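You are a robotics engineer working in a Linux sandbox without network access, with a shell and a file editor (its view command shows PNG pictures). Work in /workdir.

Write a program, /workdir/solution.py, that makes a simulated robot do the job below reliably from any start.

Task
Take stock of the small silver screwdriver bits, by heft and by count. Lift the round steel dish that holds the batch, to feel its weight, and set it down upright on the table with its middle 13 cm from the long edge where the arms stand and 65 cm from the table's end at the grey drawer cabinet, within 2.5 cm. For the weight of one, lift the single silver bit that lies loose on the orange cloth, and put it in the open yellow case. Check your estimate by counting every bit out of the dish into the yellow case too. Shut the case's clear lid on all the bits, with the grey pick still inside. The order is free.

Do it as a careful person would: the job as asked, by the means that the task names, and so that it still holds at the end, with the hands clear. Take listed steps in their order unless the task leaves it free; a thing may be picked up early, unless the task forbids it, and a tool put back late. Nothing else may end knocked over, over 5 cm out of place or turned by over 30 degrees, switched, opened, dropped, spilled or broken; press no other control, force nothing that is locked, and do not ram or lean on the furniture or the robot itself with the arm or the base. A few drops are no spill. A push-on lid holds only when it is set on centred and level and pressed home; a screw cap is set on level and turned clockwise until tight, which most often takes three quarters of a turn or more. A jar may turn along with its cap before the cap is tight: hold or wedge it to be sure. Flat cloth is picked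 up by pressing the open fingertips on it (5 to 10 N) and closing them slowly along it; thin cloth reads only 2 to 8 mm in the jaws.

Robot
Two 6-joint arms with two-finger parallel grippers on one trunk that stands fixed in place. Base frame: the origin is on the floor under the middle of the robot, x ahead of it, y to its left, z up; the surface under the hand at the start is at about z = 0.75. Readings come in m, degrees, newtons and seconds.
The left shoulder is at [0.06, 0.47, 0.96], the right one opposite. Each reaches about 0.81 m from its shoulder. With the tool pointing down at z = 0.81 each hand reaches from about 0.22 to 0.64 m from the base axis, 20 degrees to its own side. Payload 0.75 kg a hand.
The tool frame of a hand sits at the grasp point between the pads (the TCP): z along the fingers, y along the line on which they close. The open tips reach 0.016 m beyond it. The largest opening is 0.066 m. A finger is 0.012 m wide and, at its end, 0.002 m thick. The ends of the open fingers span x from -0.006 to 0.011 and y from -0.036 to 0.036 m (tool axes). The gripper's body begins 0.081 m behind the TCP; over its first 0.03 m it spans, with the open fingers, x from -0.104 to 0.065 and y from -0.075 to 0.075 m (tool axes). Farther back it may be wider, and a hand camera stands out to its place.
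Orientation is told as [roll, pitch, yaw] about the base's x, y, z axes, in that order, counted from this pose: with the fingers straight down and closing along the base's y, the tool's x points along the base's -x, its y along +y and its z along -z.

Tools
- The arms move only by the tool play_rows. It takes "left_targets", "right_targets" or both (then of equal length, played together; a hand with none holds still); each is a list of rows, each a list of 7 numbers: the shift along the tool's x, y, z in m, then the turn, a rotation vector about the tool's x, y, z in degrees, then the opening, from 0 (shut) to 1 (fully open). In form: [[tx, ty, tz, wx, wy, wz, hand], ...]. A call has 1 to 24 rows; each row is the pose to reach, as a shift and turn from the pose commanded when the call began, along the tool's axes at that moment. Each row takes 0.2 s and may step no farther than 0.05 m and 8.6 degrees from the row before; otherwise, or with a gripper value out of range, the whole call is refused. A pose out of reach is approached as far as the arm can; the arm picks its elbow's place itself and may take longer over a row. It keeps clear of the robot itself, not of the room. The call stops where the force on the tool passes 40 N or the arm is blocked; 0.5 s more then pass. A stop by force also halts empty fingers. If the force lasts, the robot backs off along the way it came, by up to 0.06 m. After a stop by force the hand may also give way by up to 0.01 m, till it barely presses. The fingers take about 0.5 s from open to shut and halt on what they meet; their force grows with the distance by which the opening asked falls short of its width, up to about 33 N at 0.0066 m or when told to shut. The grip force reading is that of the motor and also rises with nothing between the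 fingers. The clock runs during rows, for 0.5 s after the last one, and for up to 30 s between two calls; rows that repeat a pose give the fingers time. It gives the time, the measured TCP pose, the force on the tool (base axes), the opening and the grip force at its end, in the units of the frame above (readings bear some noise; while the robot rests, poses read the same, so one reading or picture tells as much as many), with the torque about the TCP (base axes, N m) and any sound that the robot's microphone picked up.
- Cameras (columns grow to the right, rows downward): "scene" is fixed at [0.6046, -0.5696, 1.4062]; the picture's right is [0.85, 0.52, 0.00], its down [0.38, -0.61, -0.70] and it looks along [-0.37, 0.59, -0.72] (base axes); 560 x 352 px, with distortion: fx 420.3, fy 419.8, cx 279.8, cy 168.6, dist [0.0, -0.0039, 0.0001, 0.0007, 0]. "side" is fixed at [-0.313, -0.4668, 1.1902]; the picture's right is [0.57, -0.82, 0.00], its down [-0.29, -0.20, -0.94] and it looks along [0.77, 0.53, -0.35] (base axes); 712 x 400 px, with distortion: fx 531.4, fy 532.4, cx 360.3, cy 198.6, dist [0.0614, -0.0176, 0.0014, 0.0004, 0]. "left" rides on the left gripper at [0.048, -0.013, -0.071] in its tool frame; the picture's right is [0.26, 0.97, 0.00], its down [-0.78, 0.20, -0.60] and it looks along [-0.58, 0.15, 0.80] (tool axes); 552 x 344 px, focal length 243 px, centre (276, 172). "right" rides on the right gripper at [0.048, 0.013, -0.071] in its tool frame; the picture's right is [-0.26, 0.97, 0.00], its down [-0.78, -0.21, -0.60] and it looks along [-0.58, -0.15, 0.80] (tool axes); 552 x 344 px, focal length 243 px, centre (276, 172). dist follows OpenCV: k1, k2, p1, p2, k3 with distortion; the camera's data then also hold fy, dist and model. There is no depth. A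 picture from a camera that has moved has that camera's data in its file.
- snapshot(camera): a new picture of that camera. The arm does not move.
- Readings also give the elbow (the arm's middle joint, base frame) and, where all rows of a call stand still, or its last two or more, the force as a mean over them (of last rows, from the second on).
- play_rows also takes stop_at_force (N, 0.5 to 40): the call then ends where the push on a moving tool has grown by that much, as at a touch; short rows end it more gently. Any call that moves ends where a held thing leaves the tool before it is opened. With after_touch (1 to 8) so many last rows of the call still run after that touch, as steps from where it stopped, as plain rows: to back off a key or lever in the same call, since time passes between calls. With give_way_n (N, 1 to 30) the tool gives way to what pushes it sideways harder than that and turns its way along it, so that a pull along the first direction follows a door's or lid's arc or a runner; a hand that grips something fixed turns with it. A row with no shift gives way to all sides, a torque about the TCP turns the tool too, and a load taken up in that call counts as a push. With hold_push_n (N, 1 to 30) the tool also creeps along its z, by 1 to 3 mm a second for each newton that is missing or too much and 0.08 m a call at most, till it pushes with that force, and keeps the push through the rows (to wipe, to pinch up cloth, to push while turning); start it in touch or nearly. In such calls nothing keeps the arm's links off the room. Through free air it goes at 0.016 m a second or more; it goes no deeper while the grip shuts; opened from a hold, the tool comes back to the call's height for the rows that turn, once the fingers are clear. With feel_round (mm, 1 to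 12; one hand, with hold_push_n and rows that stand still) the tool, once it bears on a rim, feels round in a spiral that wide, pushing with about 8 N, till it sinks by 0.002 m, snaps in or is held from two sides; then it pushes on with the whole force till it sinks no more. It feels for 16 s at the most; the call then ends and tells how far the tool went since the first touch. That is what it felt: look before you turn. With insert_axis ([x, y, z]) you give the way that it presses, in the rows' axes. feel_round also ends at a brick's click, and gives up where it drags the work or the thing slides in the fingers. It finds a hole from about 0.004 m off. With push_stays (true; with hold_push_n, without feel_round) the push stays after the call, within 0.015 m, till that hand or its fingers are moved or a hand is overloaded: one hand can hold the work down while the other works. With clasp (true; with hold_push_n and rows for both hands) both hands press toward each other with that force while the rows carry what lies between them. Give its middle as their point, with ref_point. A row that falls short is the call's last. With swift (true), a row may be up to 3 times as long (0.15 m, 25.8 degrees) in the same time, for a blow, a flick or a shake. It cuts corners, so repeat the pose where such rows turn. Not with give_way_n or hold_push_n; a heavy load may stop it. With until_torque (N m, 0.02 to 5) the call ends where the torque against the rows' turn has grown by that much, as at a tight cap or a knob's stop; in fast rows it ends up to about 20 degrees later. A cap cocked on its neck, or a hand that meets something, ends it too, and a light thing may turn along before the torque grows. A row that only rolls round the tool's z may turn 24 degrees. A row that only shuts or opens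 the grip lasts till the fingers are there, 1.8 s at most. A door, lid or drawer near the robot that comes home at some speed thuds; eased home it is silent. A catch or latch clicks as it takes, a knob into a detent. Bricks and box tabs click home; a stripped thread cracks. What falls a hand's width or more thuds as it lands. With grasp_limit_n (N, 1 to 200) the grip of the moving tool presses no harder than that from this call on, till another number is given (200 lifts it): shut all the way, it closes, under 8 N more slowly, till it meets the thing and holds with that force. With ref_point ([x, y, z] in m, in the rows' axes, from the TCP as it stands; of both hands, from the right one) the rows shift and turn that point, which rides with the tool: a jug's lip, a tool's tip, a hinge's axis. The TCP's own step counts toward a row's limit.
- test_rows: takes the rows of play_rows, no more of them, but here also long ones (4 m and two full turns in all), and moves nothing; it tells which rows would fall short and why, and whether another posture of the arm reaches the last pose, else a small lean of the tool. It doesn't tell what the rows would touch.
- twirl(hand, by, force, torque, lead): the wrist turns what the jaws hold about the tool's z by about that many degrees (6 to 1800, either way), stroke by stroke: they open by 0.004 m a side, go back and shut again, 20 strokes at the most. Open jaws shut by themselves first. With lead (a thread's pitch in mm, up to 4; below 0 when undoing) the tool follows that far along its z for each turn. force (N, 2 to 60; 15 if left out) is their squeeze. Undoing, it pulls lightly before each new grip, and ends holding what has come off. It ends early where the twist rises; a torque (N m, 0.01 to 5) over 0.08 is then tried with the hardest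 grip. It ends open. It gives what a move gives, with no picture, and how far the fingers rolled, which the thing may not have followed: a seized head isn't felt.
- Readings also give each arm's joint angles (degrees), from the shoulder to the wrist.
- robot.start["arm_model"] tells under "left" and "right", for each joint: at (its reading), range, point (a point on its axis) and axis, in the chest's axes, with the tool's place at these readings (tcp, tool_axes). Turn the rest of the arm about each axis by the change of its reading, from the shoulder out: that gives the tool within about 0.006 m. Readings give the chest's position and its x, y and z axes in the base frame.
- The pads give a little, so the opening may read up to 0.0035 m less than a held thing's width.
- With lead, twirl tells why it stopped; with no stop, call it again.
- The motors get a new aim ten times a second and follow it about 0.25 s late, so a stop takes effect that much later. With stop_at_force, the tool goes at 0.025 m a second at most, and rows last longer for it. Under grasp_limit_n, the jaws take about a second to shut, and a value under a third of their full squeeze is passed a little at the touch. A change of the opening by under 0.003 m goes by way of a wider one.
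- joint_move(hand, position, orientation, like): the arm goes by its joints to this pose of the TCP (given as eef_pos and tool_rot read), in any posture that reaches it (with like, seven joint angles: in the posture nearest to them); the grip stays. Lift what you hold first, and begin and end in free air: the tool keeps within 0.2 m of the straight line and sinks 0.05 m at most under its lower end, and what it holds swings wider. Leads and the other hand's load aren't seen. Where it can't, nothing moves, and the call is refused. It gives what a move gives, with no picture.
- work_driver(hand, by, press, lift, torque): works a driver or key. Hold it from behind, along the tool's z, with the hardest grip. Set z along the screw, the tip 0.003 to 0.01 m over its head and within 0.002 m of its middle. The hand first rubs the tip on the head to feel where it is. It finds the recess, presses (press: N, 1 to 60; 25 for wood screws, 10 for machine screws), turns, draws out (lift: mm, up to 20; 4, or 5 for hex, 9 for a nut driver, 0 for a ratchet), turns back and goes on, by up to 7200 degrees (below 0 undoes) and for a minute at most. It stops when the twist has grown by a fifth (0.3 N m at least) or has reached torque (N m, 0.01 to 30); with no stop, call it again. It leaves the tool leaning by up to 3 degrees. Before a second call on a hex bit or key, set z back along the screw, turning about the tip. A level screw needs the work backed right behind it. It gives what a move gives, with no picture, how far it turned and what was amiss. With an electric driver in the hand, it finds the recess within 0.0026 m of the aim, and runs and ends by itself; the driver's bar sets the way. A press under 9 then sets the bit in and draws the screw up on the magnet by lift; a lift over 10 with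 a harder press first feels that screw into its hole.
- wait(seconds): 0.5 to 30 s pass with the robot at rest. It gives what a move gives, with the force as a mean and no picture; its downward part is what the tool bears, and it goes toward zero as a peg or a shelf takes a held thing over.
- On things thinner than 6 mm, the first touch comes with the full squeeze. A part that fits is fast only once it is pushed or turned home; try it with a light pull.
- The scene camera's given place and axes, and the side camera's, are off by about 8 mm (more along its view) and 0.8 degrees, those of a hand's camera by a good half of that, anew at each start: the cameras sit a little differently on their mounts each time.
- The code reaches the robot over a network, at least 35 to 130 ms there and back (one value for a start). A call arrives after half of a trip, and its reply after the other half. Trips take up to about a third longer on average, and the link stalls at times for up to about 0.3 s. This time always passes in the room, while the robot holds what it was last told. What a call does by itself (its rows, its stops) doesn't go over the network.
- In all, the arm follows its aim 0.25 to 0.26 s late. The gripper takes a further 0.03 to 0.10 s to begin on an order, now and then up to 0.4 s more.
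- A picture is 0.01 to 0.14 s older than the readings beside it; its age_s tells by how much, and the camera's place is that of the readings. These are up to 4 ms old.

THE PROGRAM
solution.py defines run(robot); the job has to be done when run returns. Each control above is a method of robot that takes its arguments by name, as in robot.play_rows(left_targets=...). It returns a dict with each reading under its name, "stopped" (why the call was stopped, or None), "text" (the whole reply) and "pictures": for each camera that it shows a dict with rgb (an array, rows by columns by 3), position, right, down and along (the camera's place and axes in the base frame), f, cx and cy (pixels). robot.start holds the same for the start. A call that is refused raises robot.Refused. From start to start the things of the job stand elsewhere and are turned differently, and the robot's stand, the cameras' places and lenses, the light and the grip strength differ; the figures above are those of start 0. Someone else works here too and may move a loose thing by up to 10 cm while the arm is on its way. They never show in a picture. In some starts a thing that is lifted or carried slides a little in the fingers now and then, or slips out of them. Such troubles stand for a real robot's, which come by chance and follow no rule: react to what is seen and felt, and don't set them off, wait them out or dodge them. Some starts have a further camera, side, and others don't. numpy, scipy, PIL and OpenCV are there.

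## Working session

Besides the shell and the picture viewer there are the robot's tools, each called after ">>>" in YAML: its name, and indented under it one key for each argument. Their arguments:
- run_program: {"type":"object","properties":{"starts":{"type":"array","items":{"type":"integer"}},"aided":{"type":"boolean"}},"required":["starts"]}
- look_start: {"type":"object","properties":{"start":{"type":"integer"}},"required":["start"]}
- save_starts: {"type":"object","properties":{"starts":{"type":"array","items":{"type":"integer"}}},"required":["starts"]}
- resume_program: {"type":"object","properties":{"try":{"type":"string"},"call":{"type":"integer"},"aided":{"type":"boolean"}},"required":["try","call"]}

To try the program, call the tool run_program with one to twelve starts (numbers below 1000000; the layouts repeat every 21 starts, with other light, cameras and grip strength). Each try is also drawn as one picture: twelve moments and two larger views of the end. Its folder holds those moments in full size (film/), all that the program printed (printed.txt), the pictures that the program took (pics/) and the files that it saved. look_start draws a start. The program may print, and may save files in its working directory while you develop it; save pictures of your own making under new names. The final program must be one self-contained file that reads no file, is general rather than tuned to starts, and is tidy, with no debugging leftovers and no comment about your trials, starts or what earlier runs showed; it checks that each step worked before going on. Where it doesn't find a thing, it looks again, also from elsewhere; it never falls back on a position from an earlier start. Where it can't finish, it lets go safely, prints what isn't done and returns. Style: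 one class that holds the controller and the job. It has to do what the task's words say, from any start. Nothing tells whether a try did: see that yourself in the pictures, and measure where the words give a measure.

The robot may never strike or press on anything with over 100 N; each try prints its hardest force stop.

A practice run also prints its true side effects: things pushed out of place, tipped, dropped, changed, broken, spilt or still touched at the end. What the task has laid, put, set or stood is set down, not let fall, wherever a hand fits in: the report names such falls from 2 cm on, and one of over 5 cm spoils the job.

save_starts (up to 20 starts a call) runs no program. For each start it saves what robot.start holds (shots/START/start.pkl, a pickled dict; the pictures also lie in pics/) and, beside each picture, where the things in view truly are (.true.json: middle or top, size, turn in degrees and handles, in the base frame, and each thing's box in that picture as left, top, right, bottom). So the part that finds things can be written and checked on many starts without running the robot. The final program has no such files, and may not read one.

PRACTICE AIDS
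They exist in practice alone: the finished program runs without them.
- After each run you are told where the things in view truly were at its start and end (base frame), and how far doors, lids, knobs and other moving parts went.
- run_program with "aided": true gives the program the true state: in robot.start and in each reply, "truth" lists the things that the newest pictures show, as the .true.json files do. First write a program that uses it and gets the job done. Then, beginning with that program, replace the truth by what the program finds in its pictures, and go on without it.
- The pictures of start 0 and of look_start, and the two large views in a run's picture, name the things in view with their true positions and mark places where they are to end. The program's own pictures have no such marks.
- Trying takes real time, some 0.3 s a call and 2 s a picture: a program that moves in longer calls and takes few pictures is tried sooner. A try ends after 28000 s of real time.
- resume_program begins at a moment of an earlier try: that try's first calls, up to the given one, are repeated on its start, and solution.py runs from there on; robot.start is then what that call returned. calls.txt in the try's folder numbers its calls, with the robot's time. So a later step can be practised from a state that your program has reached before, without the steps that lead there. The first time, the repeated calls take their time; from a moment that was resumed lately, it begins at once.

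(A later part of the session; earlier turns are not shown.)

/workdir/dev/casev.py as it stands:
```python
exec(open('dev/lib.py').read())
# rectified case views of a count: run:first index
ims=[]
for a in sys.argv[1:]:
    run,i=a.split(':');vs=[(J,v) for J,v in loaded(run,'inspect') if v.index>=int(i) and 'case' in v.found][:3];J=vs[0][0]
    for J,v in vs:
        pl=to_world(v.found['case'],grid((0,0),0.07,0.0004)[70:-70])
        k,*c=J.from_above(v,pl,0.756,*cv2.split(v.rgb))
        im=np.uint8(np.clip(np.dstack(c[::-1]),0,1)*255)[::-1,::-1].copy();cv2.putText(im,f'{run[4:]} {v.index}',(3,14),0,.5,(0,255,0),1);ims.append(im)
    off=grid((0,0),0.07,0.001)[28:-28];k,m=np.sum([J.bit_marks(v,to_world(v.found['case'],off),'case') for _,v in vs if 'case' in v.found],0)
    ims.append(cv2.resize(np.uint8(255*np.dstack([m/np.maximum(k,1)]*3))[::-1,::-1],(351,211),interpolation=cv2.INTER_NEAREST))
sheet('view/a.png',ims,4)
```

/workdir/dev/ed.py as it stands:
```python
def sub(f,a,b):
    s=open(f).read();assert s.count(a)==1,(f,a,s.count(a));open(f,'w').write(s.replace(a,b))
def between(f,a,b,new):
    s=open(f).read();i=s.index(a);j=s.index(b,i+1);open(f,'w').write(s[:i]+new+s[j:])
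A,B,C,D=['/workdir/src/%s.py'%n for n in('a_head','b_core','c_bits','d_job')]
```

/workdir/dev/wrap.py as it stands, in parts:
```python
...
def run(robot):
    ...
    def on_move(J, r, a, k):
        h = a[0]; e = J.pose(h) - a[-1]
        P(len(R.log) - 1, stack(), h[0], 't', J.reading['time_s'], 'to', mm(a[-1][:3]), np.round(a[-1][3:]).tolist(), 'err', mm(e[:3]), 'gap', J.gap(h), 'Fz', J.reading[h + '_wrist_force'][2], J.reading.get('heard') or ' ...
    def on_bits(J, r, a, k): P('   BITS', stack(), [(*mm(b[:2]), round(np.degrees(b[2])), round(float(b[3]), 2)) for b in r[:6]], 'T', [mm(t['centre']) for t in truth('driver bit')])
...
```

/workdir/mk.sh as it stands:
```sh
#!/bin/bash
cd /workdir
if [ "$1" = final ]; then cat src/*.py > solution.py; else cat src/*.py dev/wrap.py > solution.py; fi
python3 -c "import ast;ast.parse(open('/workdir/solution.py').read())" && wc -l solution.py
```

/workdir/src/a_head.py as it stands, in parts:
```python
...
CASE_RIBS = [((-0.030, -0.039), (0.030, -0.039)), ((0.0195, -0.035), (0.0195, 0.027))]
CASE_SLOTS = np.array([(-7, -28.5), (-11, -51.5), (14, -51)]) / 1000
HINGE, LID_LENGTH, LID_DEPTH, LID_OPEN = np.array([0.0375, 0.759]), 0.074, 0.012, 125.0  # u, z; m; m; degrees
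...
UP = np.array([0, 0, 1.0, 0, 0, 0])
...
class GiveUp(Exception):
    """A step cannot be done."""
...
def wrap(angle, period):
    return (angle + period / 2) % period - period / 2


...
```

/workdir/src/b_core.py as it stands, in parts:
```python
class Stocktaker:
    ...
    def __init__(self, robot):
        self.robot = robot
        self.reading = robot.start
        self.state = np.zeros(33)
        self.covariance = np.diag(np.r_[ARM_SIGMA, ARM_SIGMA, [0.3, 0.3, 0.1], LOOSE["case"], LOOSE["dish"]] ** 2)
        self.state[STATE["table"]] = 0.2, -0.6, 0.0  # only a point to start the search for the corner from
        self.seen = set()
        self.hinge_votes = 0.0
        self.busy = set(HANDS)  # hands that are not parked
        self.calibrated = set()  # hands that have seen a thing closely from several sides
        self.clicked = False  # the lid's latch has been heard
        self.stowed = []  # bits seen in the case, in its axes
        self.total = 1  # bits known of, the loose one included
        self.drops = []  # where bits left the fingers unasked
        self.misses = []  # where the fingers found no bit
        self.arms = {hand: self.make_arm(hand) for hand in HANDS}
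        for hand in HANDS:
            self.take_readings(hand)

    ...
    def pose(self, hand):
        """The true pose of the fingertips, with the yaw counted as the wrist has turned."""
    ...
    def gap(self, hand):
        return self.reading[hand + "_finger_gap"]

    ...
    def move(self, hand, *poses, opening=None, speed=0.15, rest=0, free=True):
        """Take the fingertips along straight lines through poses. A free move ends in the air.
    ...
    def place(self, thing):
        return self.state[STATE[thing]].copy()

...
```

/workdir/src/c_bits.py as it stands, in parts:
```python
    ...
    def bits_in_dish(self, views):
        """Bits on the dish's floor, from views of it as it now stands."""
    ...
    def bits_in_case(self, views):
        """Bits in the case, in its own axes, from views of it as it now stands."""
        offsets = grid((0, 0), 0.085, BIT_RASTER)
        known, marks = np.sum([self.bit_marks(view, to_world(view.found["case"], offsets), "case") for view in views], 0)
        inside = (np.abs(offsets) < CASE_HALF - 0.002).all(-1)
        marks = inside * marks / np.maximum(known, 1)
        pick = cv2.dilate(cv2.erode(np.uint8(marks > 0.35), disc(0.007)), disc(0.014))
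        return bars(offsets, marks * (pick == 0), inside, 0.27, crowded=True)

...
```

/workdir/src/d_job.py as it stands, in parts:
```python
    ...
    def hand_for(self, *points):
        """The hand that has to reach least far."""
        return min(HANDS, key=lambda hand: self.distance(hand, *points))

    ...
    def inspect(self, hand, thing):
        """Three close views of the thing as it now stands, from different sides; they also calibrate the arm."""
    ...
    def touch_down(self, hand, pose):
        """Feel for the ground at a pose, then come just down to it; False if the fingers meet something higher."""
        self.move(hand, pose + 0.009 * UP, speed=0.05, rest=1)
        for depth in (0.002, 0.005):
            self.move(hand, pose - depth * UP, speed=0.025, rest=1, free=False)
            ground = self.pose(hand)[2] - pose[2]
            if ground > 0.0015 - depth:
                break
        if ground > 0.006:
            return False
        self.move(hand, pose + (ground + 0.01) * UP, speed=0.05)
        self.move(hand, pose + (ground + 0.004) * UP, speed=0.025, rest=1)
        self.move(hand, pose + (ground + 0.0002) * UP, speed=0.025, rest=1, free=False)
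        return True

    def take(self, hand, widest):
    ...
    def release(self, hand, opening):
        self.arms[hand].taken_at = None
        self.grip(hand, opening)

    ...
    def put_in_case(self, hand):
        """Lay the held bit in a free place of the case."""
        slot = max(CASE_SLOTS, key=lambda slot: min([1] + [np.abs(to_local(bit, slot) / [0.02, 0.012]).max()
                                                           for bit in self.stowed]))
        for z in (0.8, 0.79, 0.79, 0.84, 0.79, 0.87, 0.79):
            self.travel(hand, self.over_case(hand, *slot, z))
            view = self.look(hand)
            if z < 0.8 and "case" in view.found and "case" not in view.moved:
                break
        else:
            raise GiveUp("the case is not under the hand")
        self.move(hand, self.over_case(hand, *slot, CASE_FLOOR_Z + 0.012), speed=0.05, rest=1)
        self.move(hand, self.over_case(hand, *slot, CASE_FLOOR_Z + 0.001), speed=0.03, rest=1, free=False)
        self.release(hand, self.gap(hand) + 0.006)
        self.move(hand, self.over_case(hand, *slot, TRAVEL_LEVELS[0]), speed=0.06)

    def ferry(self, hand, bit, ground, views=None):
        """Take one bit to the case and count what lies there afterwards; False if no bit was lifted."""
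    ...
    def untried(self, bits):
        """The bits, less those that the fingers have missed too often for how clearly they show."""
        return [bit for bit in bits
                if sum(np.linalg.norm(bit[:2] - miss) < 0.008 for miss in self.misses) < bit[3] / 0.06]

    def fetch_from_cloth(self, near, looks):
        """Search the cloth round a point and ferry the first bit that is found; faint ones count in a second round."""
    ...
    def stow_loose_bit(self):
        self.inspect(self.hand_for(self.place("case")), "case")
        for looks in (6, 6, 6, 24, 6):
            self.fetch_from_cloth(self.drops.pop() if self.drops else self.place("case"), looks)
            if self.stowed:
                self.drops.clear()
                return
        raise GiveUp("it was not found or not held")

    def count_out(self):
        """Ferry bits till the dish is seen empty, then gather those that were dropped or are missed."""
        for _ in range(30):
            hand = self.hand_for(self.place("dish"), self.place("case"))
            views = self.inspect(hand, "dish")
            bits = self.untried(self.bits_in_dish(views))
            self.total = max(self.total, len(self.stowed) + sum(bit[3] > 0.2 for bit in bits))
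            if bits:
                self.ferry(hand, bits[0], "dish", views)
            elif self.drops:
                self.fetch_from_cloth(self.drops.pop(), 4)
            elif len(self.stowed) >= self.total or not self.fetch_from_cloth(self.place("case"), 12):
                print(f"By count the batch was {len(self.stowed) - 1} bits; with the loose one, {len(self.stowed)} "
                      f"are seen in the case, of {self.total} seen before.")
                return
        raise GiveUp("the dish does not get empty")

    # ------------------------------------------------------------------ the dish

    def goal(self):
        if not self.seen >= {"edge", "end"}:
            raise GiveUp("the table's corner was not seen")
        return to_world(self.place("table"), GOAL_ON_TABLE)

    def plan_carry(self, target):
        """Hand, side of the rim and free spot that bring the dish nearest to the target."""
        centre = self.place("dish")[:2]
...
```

>>> run_program:
  starts: [2,3,4,10,13,14]
  aided: true

```text
start 2: the program ran to its end; ended at 254 s after 156 calls; force stops 0; side effects: none; picture: runs/012_start2/film.png
truly, at the start (base frame, m): steel parts dish middle [0.33, -0.15, 0.771], turned -90.0 degrees; driver bit middle [0.266, 0.07, 0.752], turned -90.0 degrees; yellow bit case middle [0.349, 0.04, 0.756], turned -90.0 degrees; driver bit middle [0.346, -0.135, 0.766], turned -90.0 degrees; driver bit middle [0.316, -0.165, 0.766], turned -90.0 degrees; bit case lid middle [0.415, 0.04, 0.786], turned to 125.3 degrees (shut 0.0, open 180.0); plastic opening pick middle [0.343, 0.081, 0.755], turned -90.0 degrees; blue parts tray middle [0.57, -0.17, 0.759], turned -87.0 degrees; hair dryer cord middle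 [0.576, 0.208, 0.756]; dusting brush middle [0.594, -0.369, 0.754], turned -6.0 degrees
truly, at the end (base frame, m): steel parts dish middle [0.315, 0.197, 0.771], turned -96.0 degrees; driver bit middle [0.341, 0.022, 0.756], turned 8.0 degrees; yellow bit case middle [0.345, 0.047, 0.756], turned -90.0 degrees; driver bit middle [0.339, -0.003, 0.756], turned 4.0 degrees; driver bit middle [0.361, -0.006, 0.756], turned -1.0 degrees; bit case lid middle [0.346, 0.047, 0.766], turned to 0.1 degrees (shut 0.0, open 180.0); dusting brush middle [0.594, -0.369, 0.754], turned -6.0 degrees; plastic opening pick middle [0.339, 0.088, 0.755], turned -90.0 degrees; hair dryer cord middle [0.576, 0.208, 0.756]; hair dryer middle [0.595, 0.631, 0.792], turned -99.0 degrees
truly, parts that move: bit case lid turns from 0 (shut) to 180 (open) degrees: 125.3 at the start, 0.1 to 126.1 on the way, 0.1 at the end; dryer heat switch slides from 0 (shut) to 9 (open) mm: -0 at the start, -0 to -0 on the way, -0 at the end; dryer power switch slides from 0 (shut) to 9 (open) mm: -0 at the start, -0 to -0 on the way, -0 at the end; socket box switch turns from -12 (shut) to 12 (open) degrees: 12 at the start, 12 to 12 on the way, 12 at the end
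One bit weighs -0.3 N; the joints tell no finer than about 1 N.
The dish with its batch weighs about 3.1 N.
By count the batch was 2 bits; with the loose one, 3 are seen in the case, of 3 seen before.

start 3: the program ran to its end; ended at 290 s after 180 calls; force stops 0; side effects: none; picture: runs/012_start3/film.png
truly, at the start (base frame, m): steel parts dish middle [0.38, -0.25, 0.771], turned -90.0 degrees; driver bit middle [0.316, -0.03, 0.752], turned -90.0 degrees; yellow bit case middle [0.399, -0.06, 0.756], turned -90.0 degrees; driver bit middle [0.396, -0.235, 0.766], turned -90.0 degrees; driver bit middle [0.366, -0.265, 0.766], turned -90.0 degrees; bit case lid middle [0.465, -0.06, 0.786], turned to 125.3 degrees (shut 0.0, open 180.0); plastic opening pick middle [0.393, -0.019, 0.755], turned -90.0 degrees; blue parts tray middle [0.62, -0.27, 0.759], turned -87.0 degrees; dusting brush middle [0.644, -0.469, 0.754], turned -6.0 degrees; hair dryer cord middle [0.626, 0.108, 0.756]
truly, at the end (base frame, m): steel parts dish middle [0.372, 0.101, 0.771], turned -101.0 degrees; driver bit middle [0.385, -0.085, 0.756], turned -159.0 degrees; yellow bit case middle [0.393, -0.059, 0.756], turned -92.0 degrees; driver bit middle [0.382, -0.108, 0.756], turned 180.0 degrees; driver bit middle [0.406, -0.112, 0.756], turned -174.0 degrees; bit case lid middle [0.394, -0.059, 0.766], turned to 0.1 degrees (shut 0.0, open 180.0); dryer heat switch middle [0.599, 0.487, 0.798], slid to -0.0 (shut 0.0, open 0.009); hair dryer middle [0.645, 0.531, 0.792], turned -99.0 degrees; dusting brush middle [0.644, -0.469, 0.754], turned -6.0 degrees; blue parts tray middle [0.62, -0.27, 0.759], turned -87.0 degrees
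truly, parts that move: bit case lid turns from 0 (shut) to 180 (open) degrees: 125.3 at the start, 0.1 to 125.9 on the way, 0.1 at the end; dryer heat switch slides from 0 (shut) to 9 (open) mm: -0 at the start, -0 to -0 on the way, -0 at the end; socket box switch turns from -12 (shut) to 12 (open) degrees: 12 at the start, 12 to 12 on the way, 12 at the end
One bit weighs -0.7 N; the joints tell no finer than about 1 N.
The dish with its batch weighs about 3.0 N.
By count the batch was 2 bits; with the loose one, 3 are seen in the case, of 3 seen before.

start 4: the program ran to its end; ended at 252 s after 154 calls; force stops 0; side effects: none; picture: runs/012_start4/film.png
truly, at the start (base frame, m): steel parts dish middle [0.38, -0.1, 0.771], turned -90.0 degrees; driver bit middle [0.316, 0.12, 0.752], turned -90.0 degrees; yellow bit case middle [0.399, 0.09, 0.756], turned -90.0 degrees; driver bit middle [0.396, -0.085, 0.766], turned -90.0 degrees; driver bit middle [0.366, -0.115, 0.766], turned -90.0 degrees; bit case lid middle [0.465, 0.09, 0.786], turned to 125.3 degrees (shut 0.0, open 180.0); plastic opening pick middle [0.393, 0.131, 0.755], turned -90.0 degrees; hair dryer cord middle [0.626, 0.258, 0.756]
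truly, at the end (base frame, m): steel parts dish middle [0.373, 0.25, 0.771], turned -86.0 degrees; driver bit middle [0.393, 0.066, 0.756], turned 11.0 degrees; yellow bit case middle [0.396, 0.091, 0.756], turned -89.0 degrees; driver bit middle [0.388, 0.04, 0.756], turned 0.0 degrees; driver bit middle [0.416, 0.039, 0.756], turned 1.0 degrees; bit case lid middle [0.397, 0.091, 0.766], turned to 0.0 degrees (shut 0.0, open 180.0); plastic opening pick middle [0.39, 0.133, 0.755], turned -89.0 degrees; hair dryer cord middle [0.626, 0.258, 0.756]
truly, parts that move: bit case lid turns from 0 (shut) to 180 (open) degrees: 125.3 at the start, 0 to 125.9 on the way, 0 at the end; socket box switch turns from -12 (shut) to 12 (open) degrees: 12 at the start, 12 to 12 on the way, 12 at the end
One bit weighs -0.4 N; the joints tell no finer than about 1 N.
The dish with its batch weighs about 3.2 N.
By count the batch was 2 bits; with the loose one, 3 are seen in the case, of 3 seen before.

start 10: the program ran to its end; ended at 296 s after 183 calls; force stops 0; side effects: none; picture: runs/012_start10/film.png
truly, at the start (base frame, m): steel parts dish middle [0.33, -0.1, 0.771], turned -90.0 degrees; driver bit middle [0.266, 0.12, 0.752], turned -90.0 degrees; yellow bit case middle [0.349, 0.09, 0.756], turned -90.0 degrees; driver bit middle [0.346, -0.085, 0.766], turned -90.0 degrees; driver bit middle [0.316, -0.115, 0.766], turned -90.0 degrees; bit case lid middle [0.415, 0.09, 0.786], turned to 125.3 degrees (shut 0.0, open 180.0); plastic opening pick middle [0.343, 0.131, 0.755], turned -90.0 degrees; blue parts tray middle [0.57, -0.12, 0.759], turned -87.0 degrees; hair dryer cord middle [0.576, 0.258, 0.756]; dusting brush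 middle [0.594, -0.319, 0.754], turned -6.0 degrees
truly, at the end (base frame, m): steel parts dish middle [0.322, 0.252, 0.771], turned -84.0 degrees; orange work table top [0.64, 0.522, 0.75], turned -90.0 degrees; driver bit middle [0.343, 0.067, 0.756], turned 5.0 degrees; yellow bit case middle [0.347, 0.095, 0.756], turned -90.0 degrees; driver bit middle [0.363, 0.043, 0.756], turned 10.0 degrees; driver bit middle [0.342, 0.045, 0.756], turned 2.0 degrees; bit case lid middle [0.348, 0.095, 0.766], turned to 0.0 degrees (shut 0.0, open 180.0); plastic opening pick middle [0.341, 0.135, 0.755], turned -90.0 degrees; hair dryer cord middle [0.576, 0.258, 0.756]; dusting brush middle [0.594, -0.319, 0.754], turned -6.0 degrees
truly, parts that move: bit case lid turns from 0 (shut) to 180 (open) degrees: 125.3 at the start, 0 to 125.9 on the way, 0 at the end; dryer heat switch slides from 0 (shut) to 9 (open) mm: -0 at the start, -0 to -0 on the way, -0 at the end; socket box switch turns from -12 (shut) to 12 (open) degrees: 12 at the start, 12 to 12 on the way, 12 at the end
One bit weighs -0.1 N; the joints tell no finer than about 1 N.
The dish with its batch weighs about 2.9 N.
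By count the batch was 2 bits; with the loose one, 3 are seen in the case, of 3 seen before.

start 13: the program ran to its end; ended at 274 s after 171 calls; force stops 0; side effects: none; picture: runs/012_start13/film.png
truly, at the start (base frame, m): steel parts dish middle [0.38, -0.15, 0.771], turned -90.0 degrees; orange work table top [0.69, 0.472, 0.75], turned -90.0 degrees; driver bit middle [0.316, 0.07, 0.752], turned -90.0 degrees; yellow bit case middle [0.399, 0.04, 0.756], turned -90.0 degrees; driver bit middle [0.396, -0.135, 0.766], turned -90.0 degrees; driver bit middle [0.366, -0.165, 0.766], turned -90.0 degrees; bit case lid middle [0.465, 0.04, 0.786], turned to 125.3 degrees (shut 0.0, open 180.0); plastic opening pick middle [0.393, 0.081, 0.755], turned -90.0 degrees; hair dryer cord middle [0.626, 0.208, 0.756]; blue parts tray middle [0.62, -0.17, 0.759], turned -87.0 degrees
truly, at the end (base frame, m): steel parts dish middle [0.368, 0.201, 0.771], turned -83.0 degrees; orange work table top [0.69, 0.472, 0.75], turned -90.0 degrees; driver bit middle [0.383, 0.018, 0.756], turned 10.0 degrees; yellow bit case middle [0.391, 0.045, 0.756], turned -88.0 degrees; driver bit middle [0.406, -0.008, 0.756], turned 2.0 degrees; driver bit middle [0.384, -0.005, 0.756], turned 11.0 degrees; bit case lid middle [0.392, 0.045, 0.766], turned to 0.0 degrees (shut 0.0, open 180.0); dryer heat switch middle [0.599, 0.587, 0.798], slid to -0.0 (shut 0.0, open 0.009); dryer power switch middle [0.626, 0.583, 0.808], slid to -0.0 (shut 0.0, open 0.009); plastic opening pick middle [0.384, 0.087, 0.755], turned -91.0 degrees; dusting brush middle [0.644, -0.37, 0.754], turned -6.0 degrees
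truly, parts that move: bit case lid turns from 0 (shut) to 180 (open) degrees: 125.3 at the start, 0 to 126.5 on the way, 0 at the end; dryer heat switch slides from 0 (shut) to 9 (open) mm: -0 at the start, -0 to -0 on the way, -0 at the end; dryer power switch slides from 0 (shut) to 9 (open) mm: -0 at the start, -0 to -0 on the way, -0 at the end; socket box switch turns from -12 (shut) to 12 (open) degrees: 12 at the start, 12 to 12 on the way, 12 at the end
One bit weighs -0.6 N; the joints tell no finer than about 1 N.
The dish with its batch weighs about 3.5 N.
By count the batch was 2 bits; with the loose one, 3 are seen in the case, of 3 seen before.

start 14: the program ran to its end; ended at 294 s after 187 calls; force stops 0; side effects: none; picture: runs/012_start14/film.png
truly, at the start (base frame, m): steel parts dish middle [0.33, -0.25, 0.771], turned -90.0 degrees; orange work table top [0.64, 0.373, 0.75], turned -90.0 degrees; driver bit middle [0.266, -0.03, 0.752], turned -90.0 degrees; yellow bit case middle [0.349, -0.06, 0.756], turned -90.0 degrees; driver bit middle [0.346, -0.235, 0.766], turned -90.0 degrees; driver bit middle [0.316, -0.265, 0.766], turned -90.0 degrees; bit case lid middle [0.415, -0.06, 0.786], turned to 125.3 degrees (shut 0.0, open 180.0); plastic opening pick middle [0.343, -0.019, 0.755], turned -90.0 degrees; hair dryer cord middle [0.576, 0.108, 0.756]; blue parts tray middle [0.57, -0.27, 0.759], turned -87.0 degrees; dusting brush middle [0.594, -0.469, 0.754], turned -6.0 degrees; spare memory module middle [0.73, -0.39, 0.752], turned -102.0 degrees
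truly, at the end (base frame, m): steel parts dish middle [0.318, 0.104, 0.771], turned -99.0 degrees; orange work table top [0.64, 0.373, 0.75], turned -90.0 degrees; driver bit middle [0.339, -0.09, 0.756], turned -165.0 degrees; yellow bit case middle [0.346, -0.065, 0.756], turned -90.0 degrees; driver bit middle [0.337, -0.116, 0.756], turned -180.0 degrees; driver bit middle [0.359, -0.117, 0.758], turned 179.0 degrees; bit case lid middle [0.347, -0.065, 0.766], turned to 0.1 degrees (shut 0.0, open 180.0); dryer heat switch middle [0.549, 0.487, 0.798], slid to -0.0 (shut 0.0, open 0.009); dryer power switch middle [0.576, 0.483, 0.808], slid to -0.0 (shut 0.0, open 0.009); blue parts tray middle [0.57, -0.27, 0.759], turned -87.0 degrees; dusting brush middle [0.594, -0.469, 0.754], turned -6.0 degrees; hair dryer middle [0.595, 0.531, 0.792], turned -99.0 degrees
truly, parts that move: bit case lid turns from 0 (shut) to 180 (open) degrees: 125.3 at the start, 0.1 to 125.9 on the way, 0.1 at the end; dryer heat switch slides from 0 (shut) to 9 (open) mm: -0 at the start, -0 to -0 on the way, -0 at the end; dryer power switch slides from 0 (shut) to 9 (open) mm: -0 at the start, -0 to -0 on the way, -0 at the end; socket box switch turns from -12 (shut) to 12 (open) degrees: 12 at the start, 12 to 12 on the way, 12 at the end
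One bit weighs -0.0 N; the joints tell no finer than about 1 N.
The dish with its batch weighs about 2.7 N.
By count the batch was 2 bits; with the loose one, 3 are seen in the case, of 3 seen before.
```

```bash
cd /workdir && cat > dev/sm.sh <<'E'
#!/bin/bash
for r in /workdir/runs/$1_start*; do echo "== $(basename $r)"; grep -E "TAKE|SLIP|STOP|GIVEUP|MOVED|BITS" $r/out.txt | sed -E 's/stow_loose_bit/loose/; s/fetch_from_cloth/ffc/; s/ T \[\[.*//; s/\{.*//; s/\.0,/,/g' | cut -c1-${2:-150}; done
E
chmod +x dev/sm.sh; dev/sm.sh 012
```

```text
== 012_start10
   BITS loose/ffc []
   BITS loose/ffc [(265, 120, 90, 0.42)]
   BITS loose/ffc/ferry/pick/line_up [(265, 120, 90, 0.32)]
   TAKE True 0.0031
   BITS loose/ffc/ferry [(-7, -26, 7, 0.56)]
   TAKE True 0.0034
   BITS count_out [(308.2, 238.8, 98, 0.33), (334.2, 269.8, 98, 0.29), (320.2, 199.8, 0, 0.1)]
   BITS count_out/ferry/pick/line_up [(334.1, 271.2, 98, 0.26), (308.1, 240.2, 98, 0.24), (320.1, 200.2, 0, 0.11)]
   TAKE True 0.0031
   BITS count_out/ferry [(-6, -26, 7, 0.55), (-7, -48, 0, 0.49)]
   BITS count_out [(334.5, 269.4, 98, 0.36), (316.5, 200.4, 172, 0.11)]
   BITS count_out/ferry/pick/line_up [(334.6, 269.3, 98, 0.28), (315.6, 200.3, 172, 0.1)]
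   TAKE True 0.0031
   BITS count_out/ferry [(-6, -49, 0, 0.57), (14, -51, 7, 0.54), (-6, -27, 7, 0.53)]
   BITS count_out [(327.4, 199.2, 7, 0.11)]
   BITS count_out/ferry/pick/line_up []
   BITS count_out [(320.7, 199, 0, 0.1)]
   BITS count_out/ferry/pick/line_up [(372.6, 252, 98, 0.09)]
   BITS count_out/ferry/pick/line_up []
   BITS count_out [(318.4, 199.6, 172, 0.1)]
   BITS count_out/ferry/pick/line_up []
   BITS count_out [(321.6, 199.2, 0, 0.11)]
== 012_start13
5 survey r LOOK  case [383.7, 36.3] 1.9 MOVED T[399, 40.0] dish [370, -154.7] MOVED T[380, -150.0] 
   BITS loose/ffc [(307, 70, 90, 0.47)]
   BITS loose/ffc/ferry/pick/line_up [(306, 69, 90, 0.31)]
   TAKE True 0.0031
   BITS loose/ffc/ferry [(-13, -27, 0, 0.53)]
   TAKE True 0.0026
   BITS count_out [(354.4, 188.6, 120, 0.31), (373.4, 222.6, 105, 0.3), (363.4, 148.6, 7, 0.11), (340.4, 150.6, 158, 0.1)]
   BITS count_out/ferry/pick/line_up [(354.3, 187.9, 120, 0.28), (372.3, 223.9, 105, 0.26), (358.3, 148.9, 0, 0.13)]
   TAKE True 0.0031
   BITS count_out/ferry [(-12, -26, 7, 0.53), (-13, -50, 0, 0.45)]
   BITS count_out [(373.7, 222.3, 105, 0.33)]
   BITS count_out/ferry/pick/line_up [(373.7, 222.9, 105, 0.3)]
   TAKE True 0.0031
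   BITS count_out/ferry [(-11, -49, 7, 0.55), (-12, -26, 7, 0.55), (9, -52, 0, 0.49)]
   BITS count_out [(352.3, 147.9, 172, 0.09)]
   BITS count_out/ferry/pick/line_up []
   BITS count_out [(358.2, 147.5, 0, 0.12)]
   BITS count_out/ferry/pick/line_up []
   BITS count_out [(357.2, 147.3, 0, 0.1)]
== 012_start14
5 survey r LOOK  dish [323.8, -249.8] MOVED T[330, -250.0] 
   BITS loose/ffc [(260, -33, 90, 0.41)]
   BITS loose/ffc/ferry/pick/line_up [(260, -35, 90, 0.36)]
   TAKE False 0.0
   BITS loose/ffc [(264, -35, 90, 0.45)]
   BITS loose/ffc/ferry/pick/line_up [(264, -35, 90, 0.3)]
   TAKE True 0.003
   BITS loose/ffc/ferry [(-6, -29, 0, 0.35)]
   TAKE True 0.003
   BITS count_out [(342.5, -241, 82, 0.41), (311.5, -269, 90, 0.36)]
   BITS count_out/ferry/pick/line_up [(312.4, -268.4, 82, 0.34), (341.4, -243.4, 90, 0.3)]
   TAKE True 0.003
   BITS count_out/ferry [(-8, -52, 0, 0.47), (-6, -26, 0, 0.43)]
   BITS count_out [(312.4, -268, 82, 0.38)]
   BITS count_out/ferry/pick/line_up [(311.5, -267.1, 90, 0.27), (376.5, -272.1, 68, 0.09)]
   TAKE True 0.003
   BITS count_out/ferry [(12, -52, 0, 0.5), (-8, -51, 0, 0.5), (-7, -25, 15, 0.47)]
   BITS count_out []
   TAKE True 0.0024
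== 012_start2
   BITS loose/ffc []
   BITS loose/ffc [(261, 73, 90, 0.3)]
   BITS loose/ffc/ferry/pick/line_up [(261, 72, 90, 0.28)]
   TAKE True 0.0028
   BITS loose/ffc/ferry [(-7, -26, 7, 0.51)]
   TAKE True 0.0024
   BITS count_out [(325.8, 218.7, 90, 0.3), (287.8, 190.7, 75, 0.24)]
   BITS count_out/ferry/pick/line_up [(326.7, 217.6, 82, 0.23), (287.7, 190.6, 75, 0.21)]
   TAKE True 0.0028
   BITS count_out/ferry [(-7, -24, 7, 0.51), (-10, -48, 0, 0.42)]
   BITS count_out [(287, 190.7, 82, 0.25)]
   BITS count_out/ferry/pick/line_up [(287.3, 189.7, 82, 0.19)]
   TAKE True 0.0032
   BITS count_out/ferry [(-7, -49, 0, 0.51), (-7, -24, 7, 0.49), (13, -52, 0, 0.47)]
   BITS count_out []
== 012_start3
6 survey l LOOK  case [378.4, -62.7] 1.1 MOVED T[399, -60.0] 
8 survey r LOOK  dish [377.4, -242.8] MOVED T[380, -250.0] 
   BITS loose/ffc []
   BITS loose/ffc []
   BITS loose/ffc []
   BITS loose/ffc [(309, -20, 90, 0.53)]
   BITS loose/ffc/ferry/pick/line_up [(310, -20, 90, 0.39)]
   TAKE True 0.0028
   BITS loose/ffc/ferry [(-5, -27, 0, 0.33)]
   TAKE True 0.0034
   BITS count_out [(401.8, -227, 82, 0.41), (365.8, -253, 90, 0.37)]
   BITS count_out/ferry/pick/line_up [(366.9, -252.2, 82, 0.32), (401.9, -228.2, 82, 0.29)]
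   TAKE True 0.0028
   BITS count_out/ferry [(-8, -50, 0, 0.49), (-6, -27, 0, 0.48)]
   BITS count_out [(365.7, -252, 90, 0.4)]
   BITS count_out/ferry/pick/line_up [(366, -250.8, 90, 0.31)]
   TAKE True 0.0031
   BITS count_out/ferry [(16, -51, 7, 0.52), (-8, -49, 0, 0.48), (-7, -26, 22, 0.44)]
   BITS count_out []
   TAKE True 0.0025
== 012_start4
5 survey r LOOK  case [390.7, 90.9] 0.4 MOVED T[399, 90.0] 
10 survey r LOOK  case [393.9, 88.2] 0.0 T[399, 90.0] dish [373.3, -100.2] MOVED T[380, -100.0] 
   BITS loose/ffc [(310, 122, 90, 0.56)]
   BITS loose/ffc/ferry/pick/line_up [(310, 121, 90, 0.32)]
   TAKE True 0.0031
   BITS loose/ffc/ferry [(-6, -28, 172, 0.52)]
   TAKE True 0.0034
   BITS count_out [(379.6, 268.5, 98, 0.37), (352.6, 239.5, 90, 0.32)]
   BITS count_out/ferry/pick/line_up [(379.5, 270.5, 90, 0.3), (352.5, 240.5, 90, 0.29)]
   TAKE True 0.0031
   BITS count_out/ferry [(-7, -26, 0, 0.51), (-13, -50, 0, 0.44)]
   BITS count_out [(350.9, 238.8, 98, 0.36)]
   BITS count_out/ferry/pick/line_up [(351.9, 240.5, 90, 0.28)]
   TAKE True 0.0031
   BITS count_out/ferry [(-6, -24, 7, 0.5), (16, -51, 0, 0.46), (-13, -51, 0, 0.41)]
   BITS count_out []
```

```bash
cd /workdir && grep -n -B14 -A3 "TAKE False" runs/012_start14/out.txt | sed 's/stow_loose_bit.fetch_from_cloth.ferry.//' | cut -c1-200; grep -m1 -B6 "BITS.*ferry \[" runs/012_start14/out.txt | cut -c1-60;  grep -m1 -B6 "BITS.*ferry \[" runs/012_start3/out.txt | cut -c1-60
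```

```text
18-16 stow_loose_bit/inspect/look_at r LOOK  case [343.5, -65.0] -0.5 T[349.0, -60.0] {'case': (True, 88, 88, False)} 
19-17 stow_loose_bit/fetch_from_cloth/look_at/travel r t 26.9 to [373.3, -128.0, 870.0] [76.0, 0.0, 0.0] err [1.8, -2.0, -0.7] gap 0.0659 Fz -1.1 
20-18 stow_loose_bit/fetch_from_cloth/look_at r LOOK  case [343.7, -64.6] -0.5 T[349.0, -60.0] {'case': (True, 62, 67, False)} 
21-   BITS stow_loose_bit/fetch_from_cloth [(260.0, -33.0, 90, 0.41)] T [[266.0, -30.0, 752.0], [346.0, -235.0, 766.0], [316.0, -265.0, 766.0]]
22-19 pick/line_up/hover/travel r t 30.1 to [260.0, -33.0, 790.0] [90.0, 0.0, 0.0] err [-1.6, -0.5, -1.4] gap 0.0659 Fz 5.4 
23-20 pick/line_up/hover r LOOK  {} 
24-   BITS pick/line_up [(260.0, -35.0, 90, 0.36)] T [[266.0, -30.0, 752.0], [346.0, -235.0, 766.0], [316.0, -265.0, 766.0]]
25-21 pick/weigh r t 32.6 to [258.4, -33.5, 800.6] [90.0, 0.0, 0.0] err [-0.7, 0.0, -2.7] gap 0.0659 Fz -8.3 
26-22 pick/weigh r t 34.4 to [258.4, -33.5, 788.6] [90.0, 0.0, 0.0] err [0.8, 1.0, 2.2] gap 0.0659 Fz 4.7 
27-24 pick/touch_down r t 36.9 to [260.0, -35.0, 759.0] [90.0, 0.0, 0.0] err [1.5, -0.5, 0.3] gap 0.0181 Fz 5.7 
28-25 pick/touch_down r t 38.3 to [260.0, -35.0, 748.0] [90.0, 0.0, 0.0] err [1.0, -0.7, 2.1] gap 0.0184 Fz 11.1 
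29-26 pick/touch_down r t 39.5 to [260.0, -35.0, 760.1] [90.0, 0.0, 0.0] err [-0.7, -0.8, -3.0] gap 0.0181 Fz -8.5 
30-27 pick/touch_down r t 40.6 to [260.0, -35.0, 754.1] [90.0, 0.0, 0.0] err [-0.7, 1.2, 0.1] gap 0.0181 Fz 3.6 
31-28 pick/touch_down r t 41.6 to [260.0, -35.0, 750.3] [90.0, 0.0, 0.0] err [-0.0, -0.1, 2.0] gap 0.0181 Fz 4.7 
32:   TAKE False 0.0
33-31 pick r t 45.3 to [260.0, -35.0, 803.0] [90.0, 0.0, 0.0] err [-1.4, -2.0, 1.6] gap 0.0119 Fz -8.1 
34-32 stow_loose_bit/fetch_from_cloth/look_at/travel r t 48.5 to [223.9, -101.9, 870.0] [37.0, 0.0, 0.0] err [-0.0, 3.7, 3.0] gap 0.0659 Fz -4.1 
35-33 stow_loose_bit/fetch_from_cloth/look_at r LOOK  case [344.0, -64.5] -0.4 T[349.0, -60.0] dish [322.5, -254.2] T[330.0, -250.0] {'case': (True, 69, 69, False), 'dish': (True, 47, 47, False)} 
56 stow_loose_bit/fetch_from_cloth/ferry/inspect/look_at/tra
57 stow_loose_bit/fetch_from_cloth/ferry/inspect/look_at r L
58 stow_loose_bit/fetch_from_cloth/ferry/inspect/look_at/tra
59 stow_loose_bit/fetch_from_cloth/ferry/inspect/look_at r L
60 stow_loose_bit/fetch_from_cloth/ferry/inspect/look_at/tra
61 stow_loose_bit/fetch_from_cloth/ferry/inspect/look_at r L
   BITS stow_loose_bit/fetch_from_cloth/ferry [(-6.0, -29.0,
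49 stow_loose_bit/fetch_from_cloth/ferry/inspect/look_at/tra
50 stow_loose_bit/fetch_from_cloth/ferry/inspect/look_at r L
51 stow_loose_bit/fetch_from_cloth/ferry/inspect/look_at/tra
52 stow_loose_bit/fetch_from_cloth/ferry/inspect/look_at r L
53 stow_loose_bit/fetch_from_cloth/ferry/inspect/look_at/tra
54 stow_loose_bit/fetch_from_cloth/ferry/inspect/look_at r L
   BITS stow_loose_bit/fetch_from_cloth/ferry [(-5.0, -27.0,
```

```bash
cd /workdir && for r in runs/012_start*; do grep -h -B1 "TAKE" $r/out.txt | grep touch_down | sed -E 's/.*touch_down//' | cut -c1-140; done; python3 dev/casev.py 012_start14:56 012_start3:49
```

```text
 l t 53.4 to [265.0, 120.0, 749.5] [-90.0, 0.0, 0.0] err [0.5, -0.4, -0.0] gap 0.0179 Fz 5.0 
 l t 138.2 to [308.1, 240.2, 765.0] [-82.0, 0.0, 0.0] err [-0.0, -0.1, -0.2] gap 0.0176 Fz 7.2 
 l t 182.8 to [334.6, 269.3, 765.4] [-83.0, 0.0, 0.0] err [0.4, 0.4, 0.4] gap 0.0185 Fz 5.2 
 l t 49.8 to [306.0, 69.0, 749.3] [-90.0, 0.0, 0.0] err [1.1, -1.3, 0.7] gap 0.0178 Fz 4.9 
 l t 132.8 to [354.3, 187.9, 764.8] [-60.0, 0.0, 0.0] err [1.2, -0.4, 0.1] gap 0.0178 Fz 5.8 
 l t 177.0 to [373.7, 222.9, 765.3] [-75.0, 0.0, 0.0] err [2.2, -1.7, 0.7] gap 0.0183 Fz 3.9 
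 r t 41.6 to [260.0, -35.0, 750.3] [90.0, 0.0, 0.0] err [-0.0, -0.1, 2.0] gap 0.0181 Fz 4.7 
 r t 64.5 to [264.0, -35.0, 750.3] [90.0, 0.0, 0.0] err [-0.5, 2.6, 0.9] gap 0.0178 Fz 5.0 
 r t 138.4 to [341.4, -243.4, 765.3] [90.0, 0.0, 0.0] err [1.4, 0.4, 1.1] gap 0.0181 Fz 5.7 
 r t 183.0 to [311.5, -267.1, 765.5] [90.0, 0.0, 0.0] err [1.4, 1.3, 0.8] gap 0.0178 Fz 5.8 
 l t 52.2 to [261.0, 72.0, 750.6] [-90.0, 0.0, 0.0] err [-0.2, 0.9, -0.6] gap 0.0176 Fz 4.8 
 l t 134.1 to [326.7, 217.6, 765.8] [-98.0, 0.0, 0.0] err [2.4, -0.2, 0.8] gap 0.0184 Fz 5.3 
 l t 179.6 to [287.3, 189.7, 765.9] [-98.0, 0.0, 0.0] err [0.7, -1.3, -0.2] gap 0.0178 Fz 6.8 
 r t 54.0 to [310.0, -20.0, 750.2] [90.0, 0.0, 0.0] err [-0.6, 0.2, -0.3] gap 0.0179 Fz 5.7 
 r t 131.2 to [401.9, -228.2, 764.7] [82.0, 0.0, 0.0] err [-0.2, 0.6, 1.5] gap 0.0179 Fz 4.1 
 r t 176.6 to [366.0, -250.8, 764.7] [90.0, 0.0, 0.0] err [0.8, 0.4, 0.8] gap 0.0179 Fz 4.1 
 l t 49.0 to [310.0, 121.0, 750.1] [-90.0, 0.0, 0.0] err [-0.0, 0.3, -0.1] gap 0.018 Fz 5.5 
 l t 132.5 to [379.5, 270.5, 764.8] [-90.0, 0.0, 0.0] err [-0.5, -1.5, 0.4] gap 0.0177 Fz 5.3 
 l t 177.7 to [351.9, 240.5, 765.3] [-90.0, 0.0, 0.0] err [0.3, 1.3, -0.0] gap 0.0183 Fz 6.4 
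```

View /workdir/view/a.png

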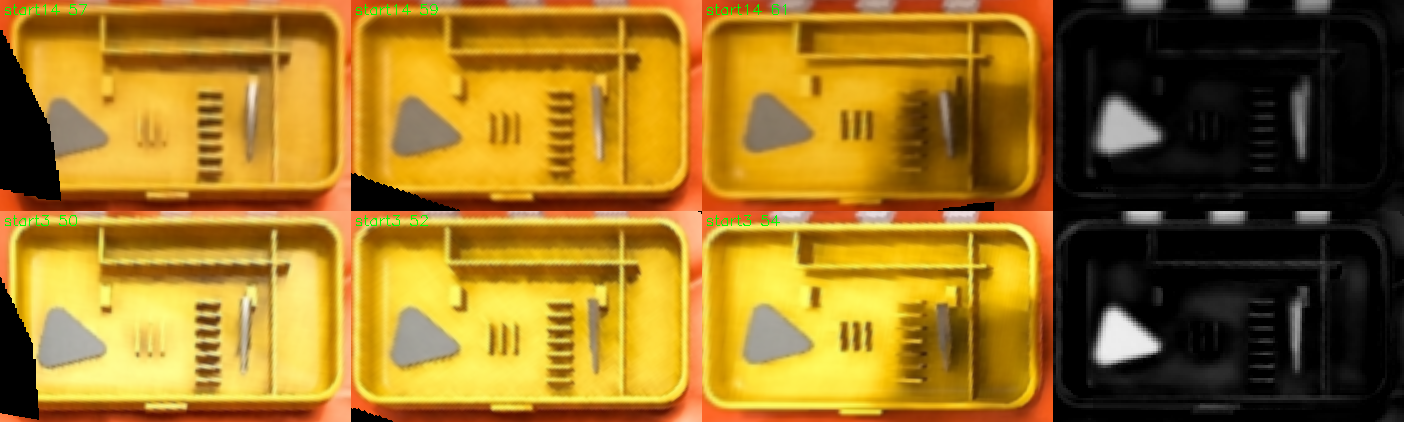

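```bash
cd /workdir && python3 - <<'E'
exec(open('/workdir/dev/ed.py').read())
sub(A,'(-7, -28.5), (-11, -51.5)','(-10.5, -28), (-11, -51)')
sub(C,'inside, 0.27, crowded','inside, 0.25, crowded')
sub(D,'''        self.move(hand, pose + (ground + 0.0002) * UP, speed=0.025, rest=1, free=False)
        return True
''','''        for depth in (0.0, 0.001, 0.002, 0.003):
            self.move(hand, pose + (ground - depth) * UP, speed=0.025, rest=1, free=False)
            if self.pose(hand)[2] < pose[2] + ground + 0.0006:
                break
        return True
''')
sub(B,'''        self.total = 1 ''','''        self.laid = 0  # bits that the fingers have let go of in the case
        self.total = 1 ''')
sub(D,'''        self.release(hand, self.gap(hand) + 0.006)
''','''        self.release(hand, self.gap(hand) + 0.006)
        self.laid += 1
''')
sub(D,'''            self.fetch_from_cloth(self.drops.pop() if self.drops else self.place("case"), looks)
            if self.stowed:
''','''            fetched = self.fetch_from_cloth(self.drops.pop() if self.drops else self.place("case"), looks)
            if self.stowed or (self.laid and not fetched):
''')
between(D,'    def count_out','    # ------------------------------------------------------------------ the dish','''    def count_out(self):
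        """Ferry bits till the dish is seen empty, then gather those that were dropped or are missing."""
        doubts = 0  # faint marks followed up in vain
        for _ in range(30):
            hand = self.hand_for(self.place("dish"), self.place("case"))
            views = self.inspect(hand, "dish")
            bits = self.untried(self.bits_in_dish(views))
            clear = [bit for bit in bits if bit[3] > 0.17]
            self.total = max(self.total, len(self.stowed) + len(clear))
            missing = self.total - len(self.stowed)
            if clear:
                self.ferry(hand, clear[0], "dish", views)
            elif bits and doubts < (8 if missing else 2):
                doubts += not self.ferry(hand, bits[0], "dish", views)
            elif self.drops:
                self.fetch_from_cloth(self.drops.pop(), 4)
            elif not missing or not self.fetch_from_cloth(self.place("case"), 12):
                break
        else:
            raise GiveUp("the dish does not get empty")
        counted = max(len(self.stowed), min(self.laid, self.total))
        print(f"By count the batch is {self.total - 1} bits; with the loose one, {counted} lie in the case.")
        if counted < self.total:
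            print(f"Not done: {self.total - counted} of the bits could not be found again.")

''')
s=open('dev/wrap.py').read()
s=s.replace("""'Fz', J.reading[h + '_wrist_force'][2],""","""'Fz', J.reading[h + '_wrist_force'][2], ('HOLD top %.3f' % max(p[2] for p in a[1:])) * (J.arms[h].taken_at is not None),""")
open('dev/wrap.py','w').write(s)
E
./mk.sh
```

```text
1283 solution.py
```

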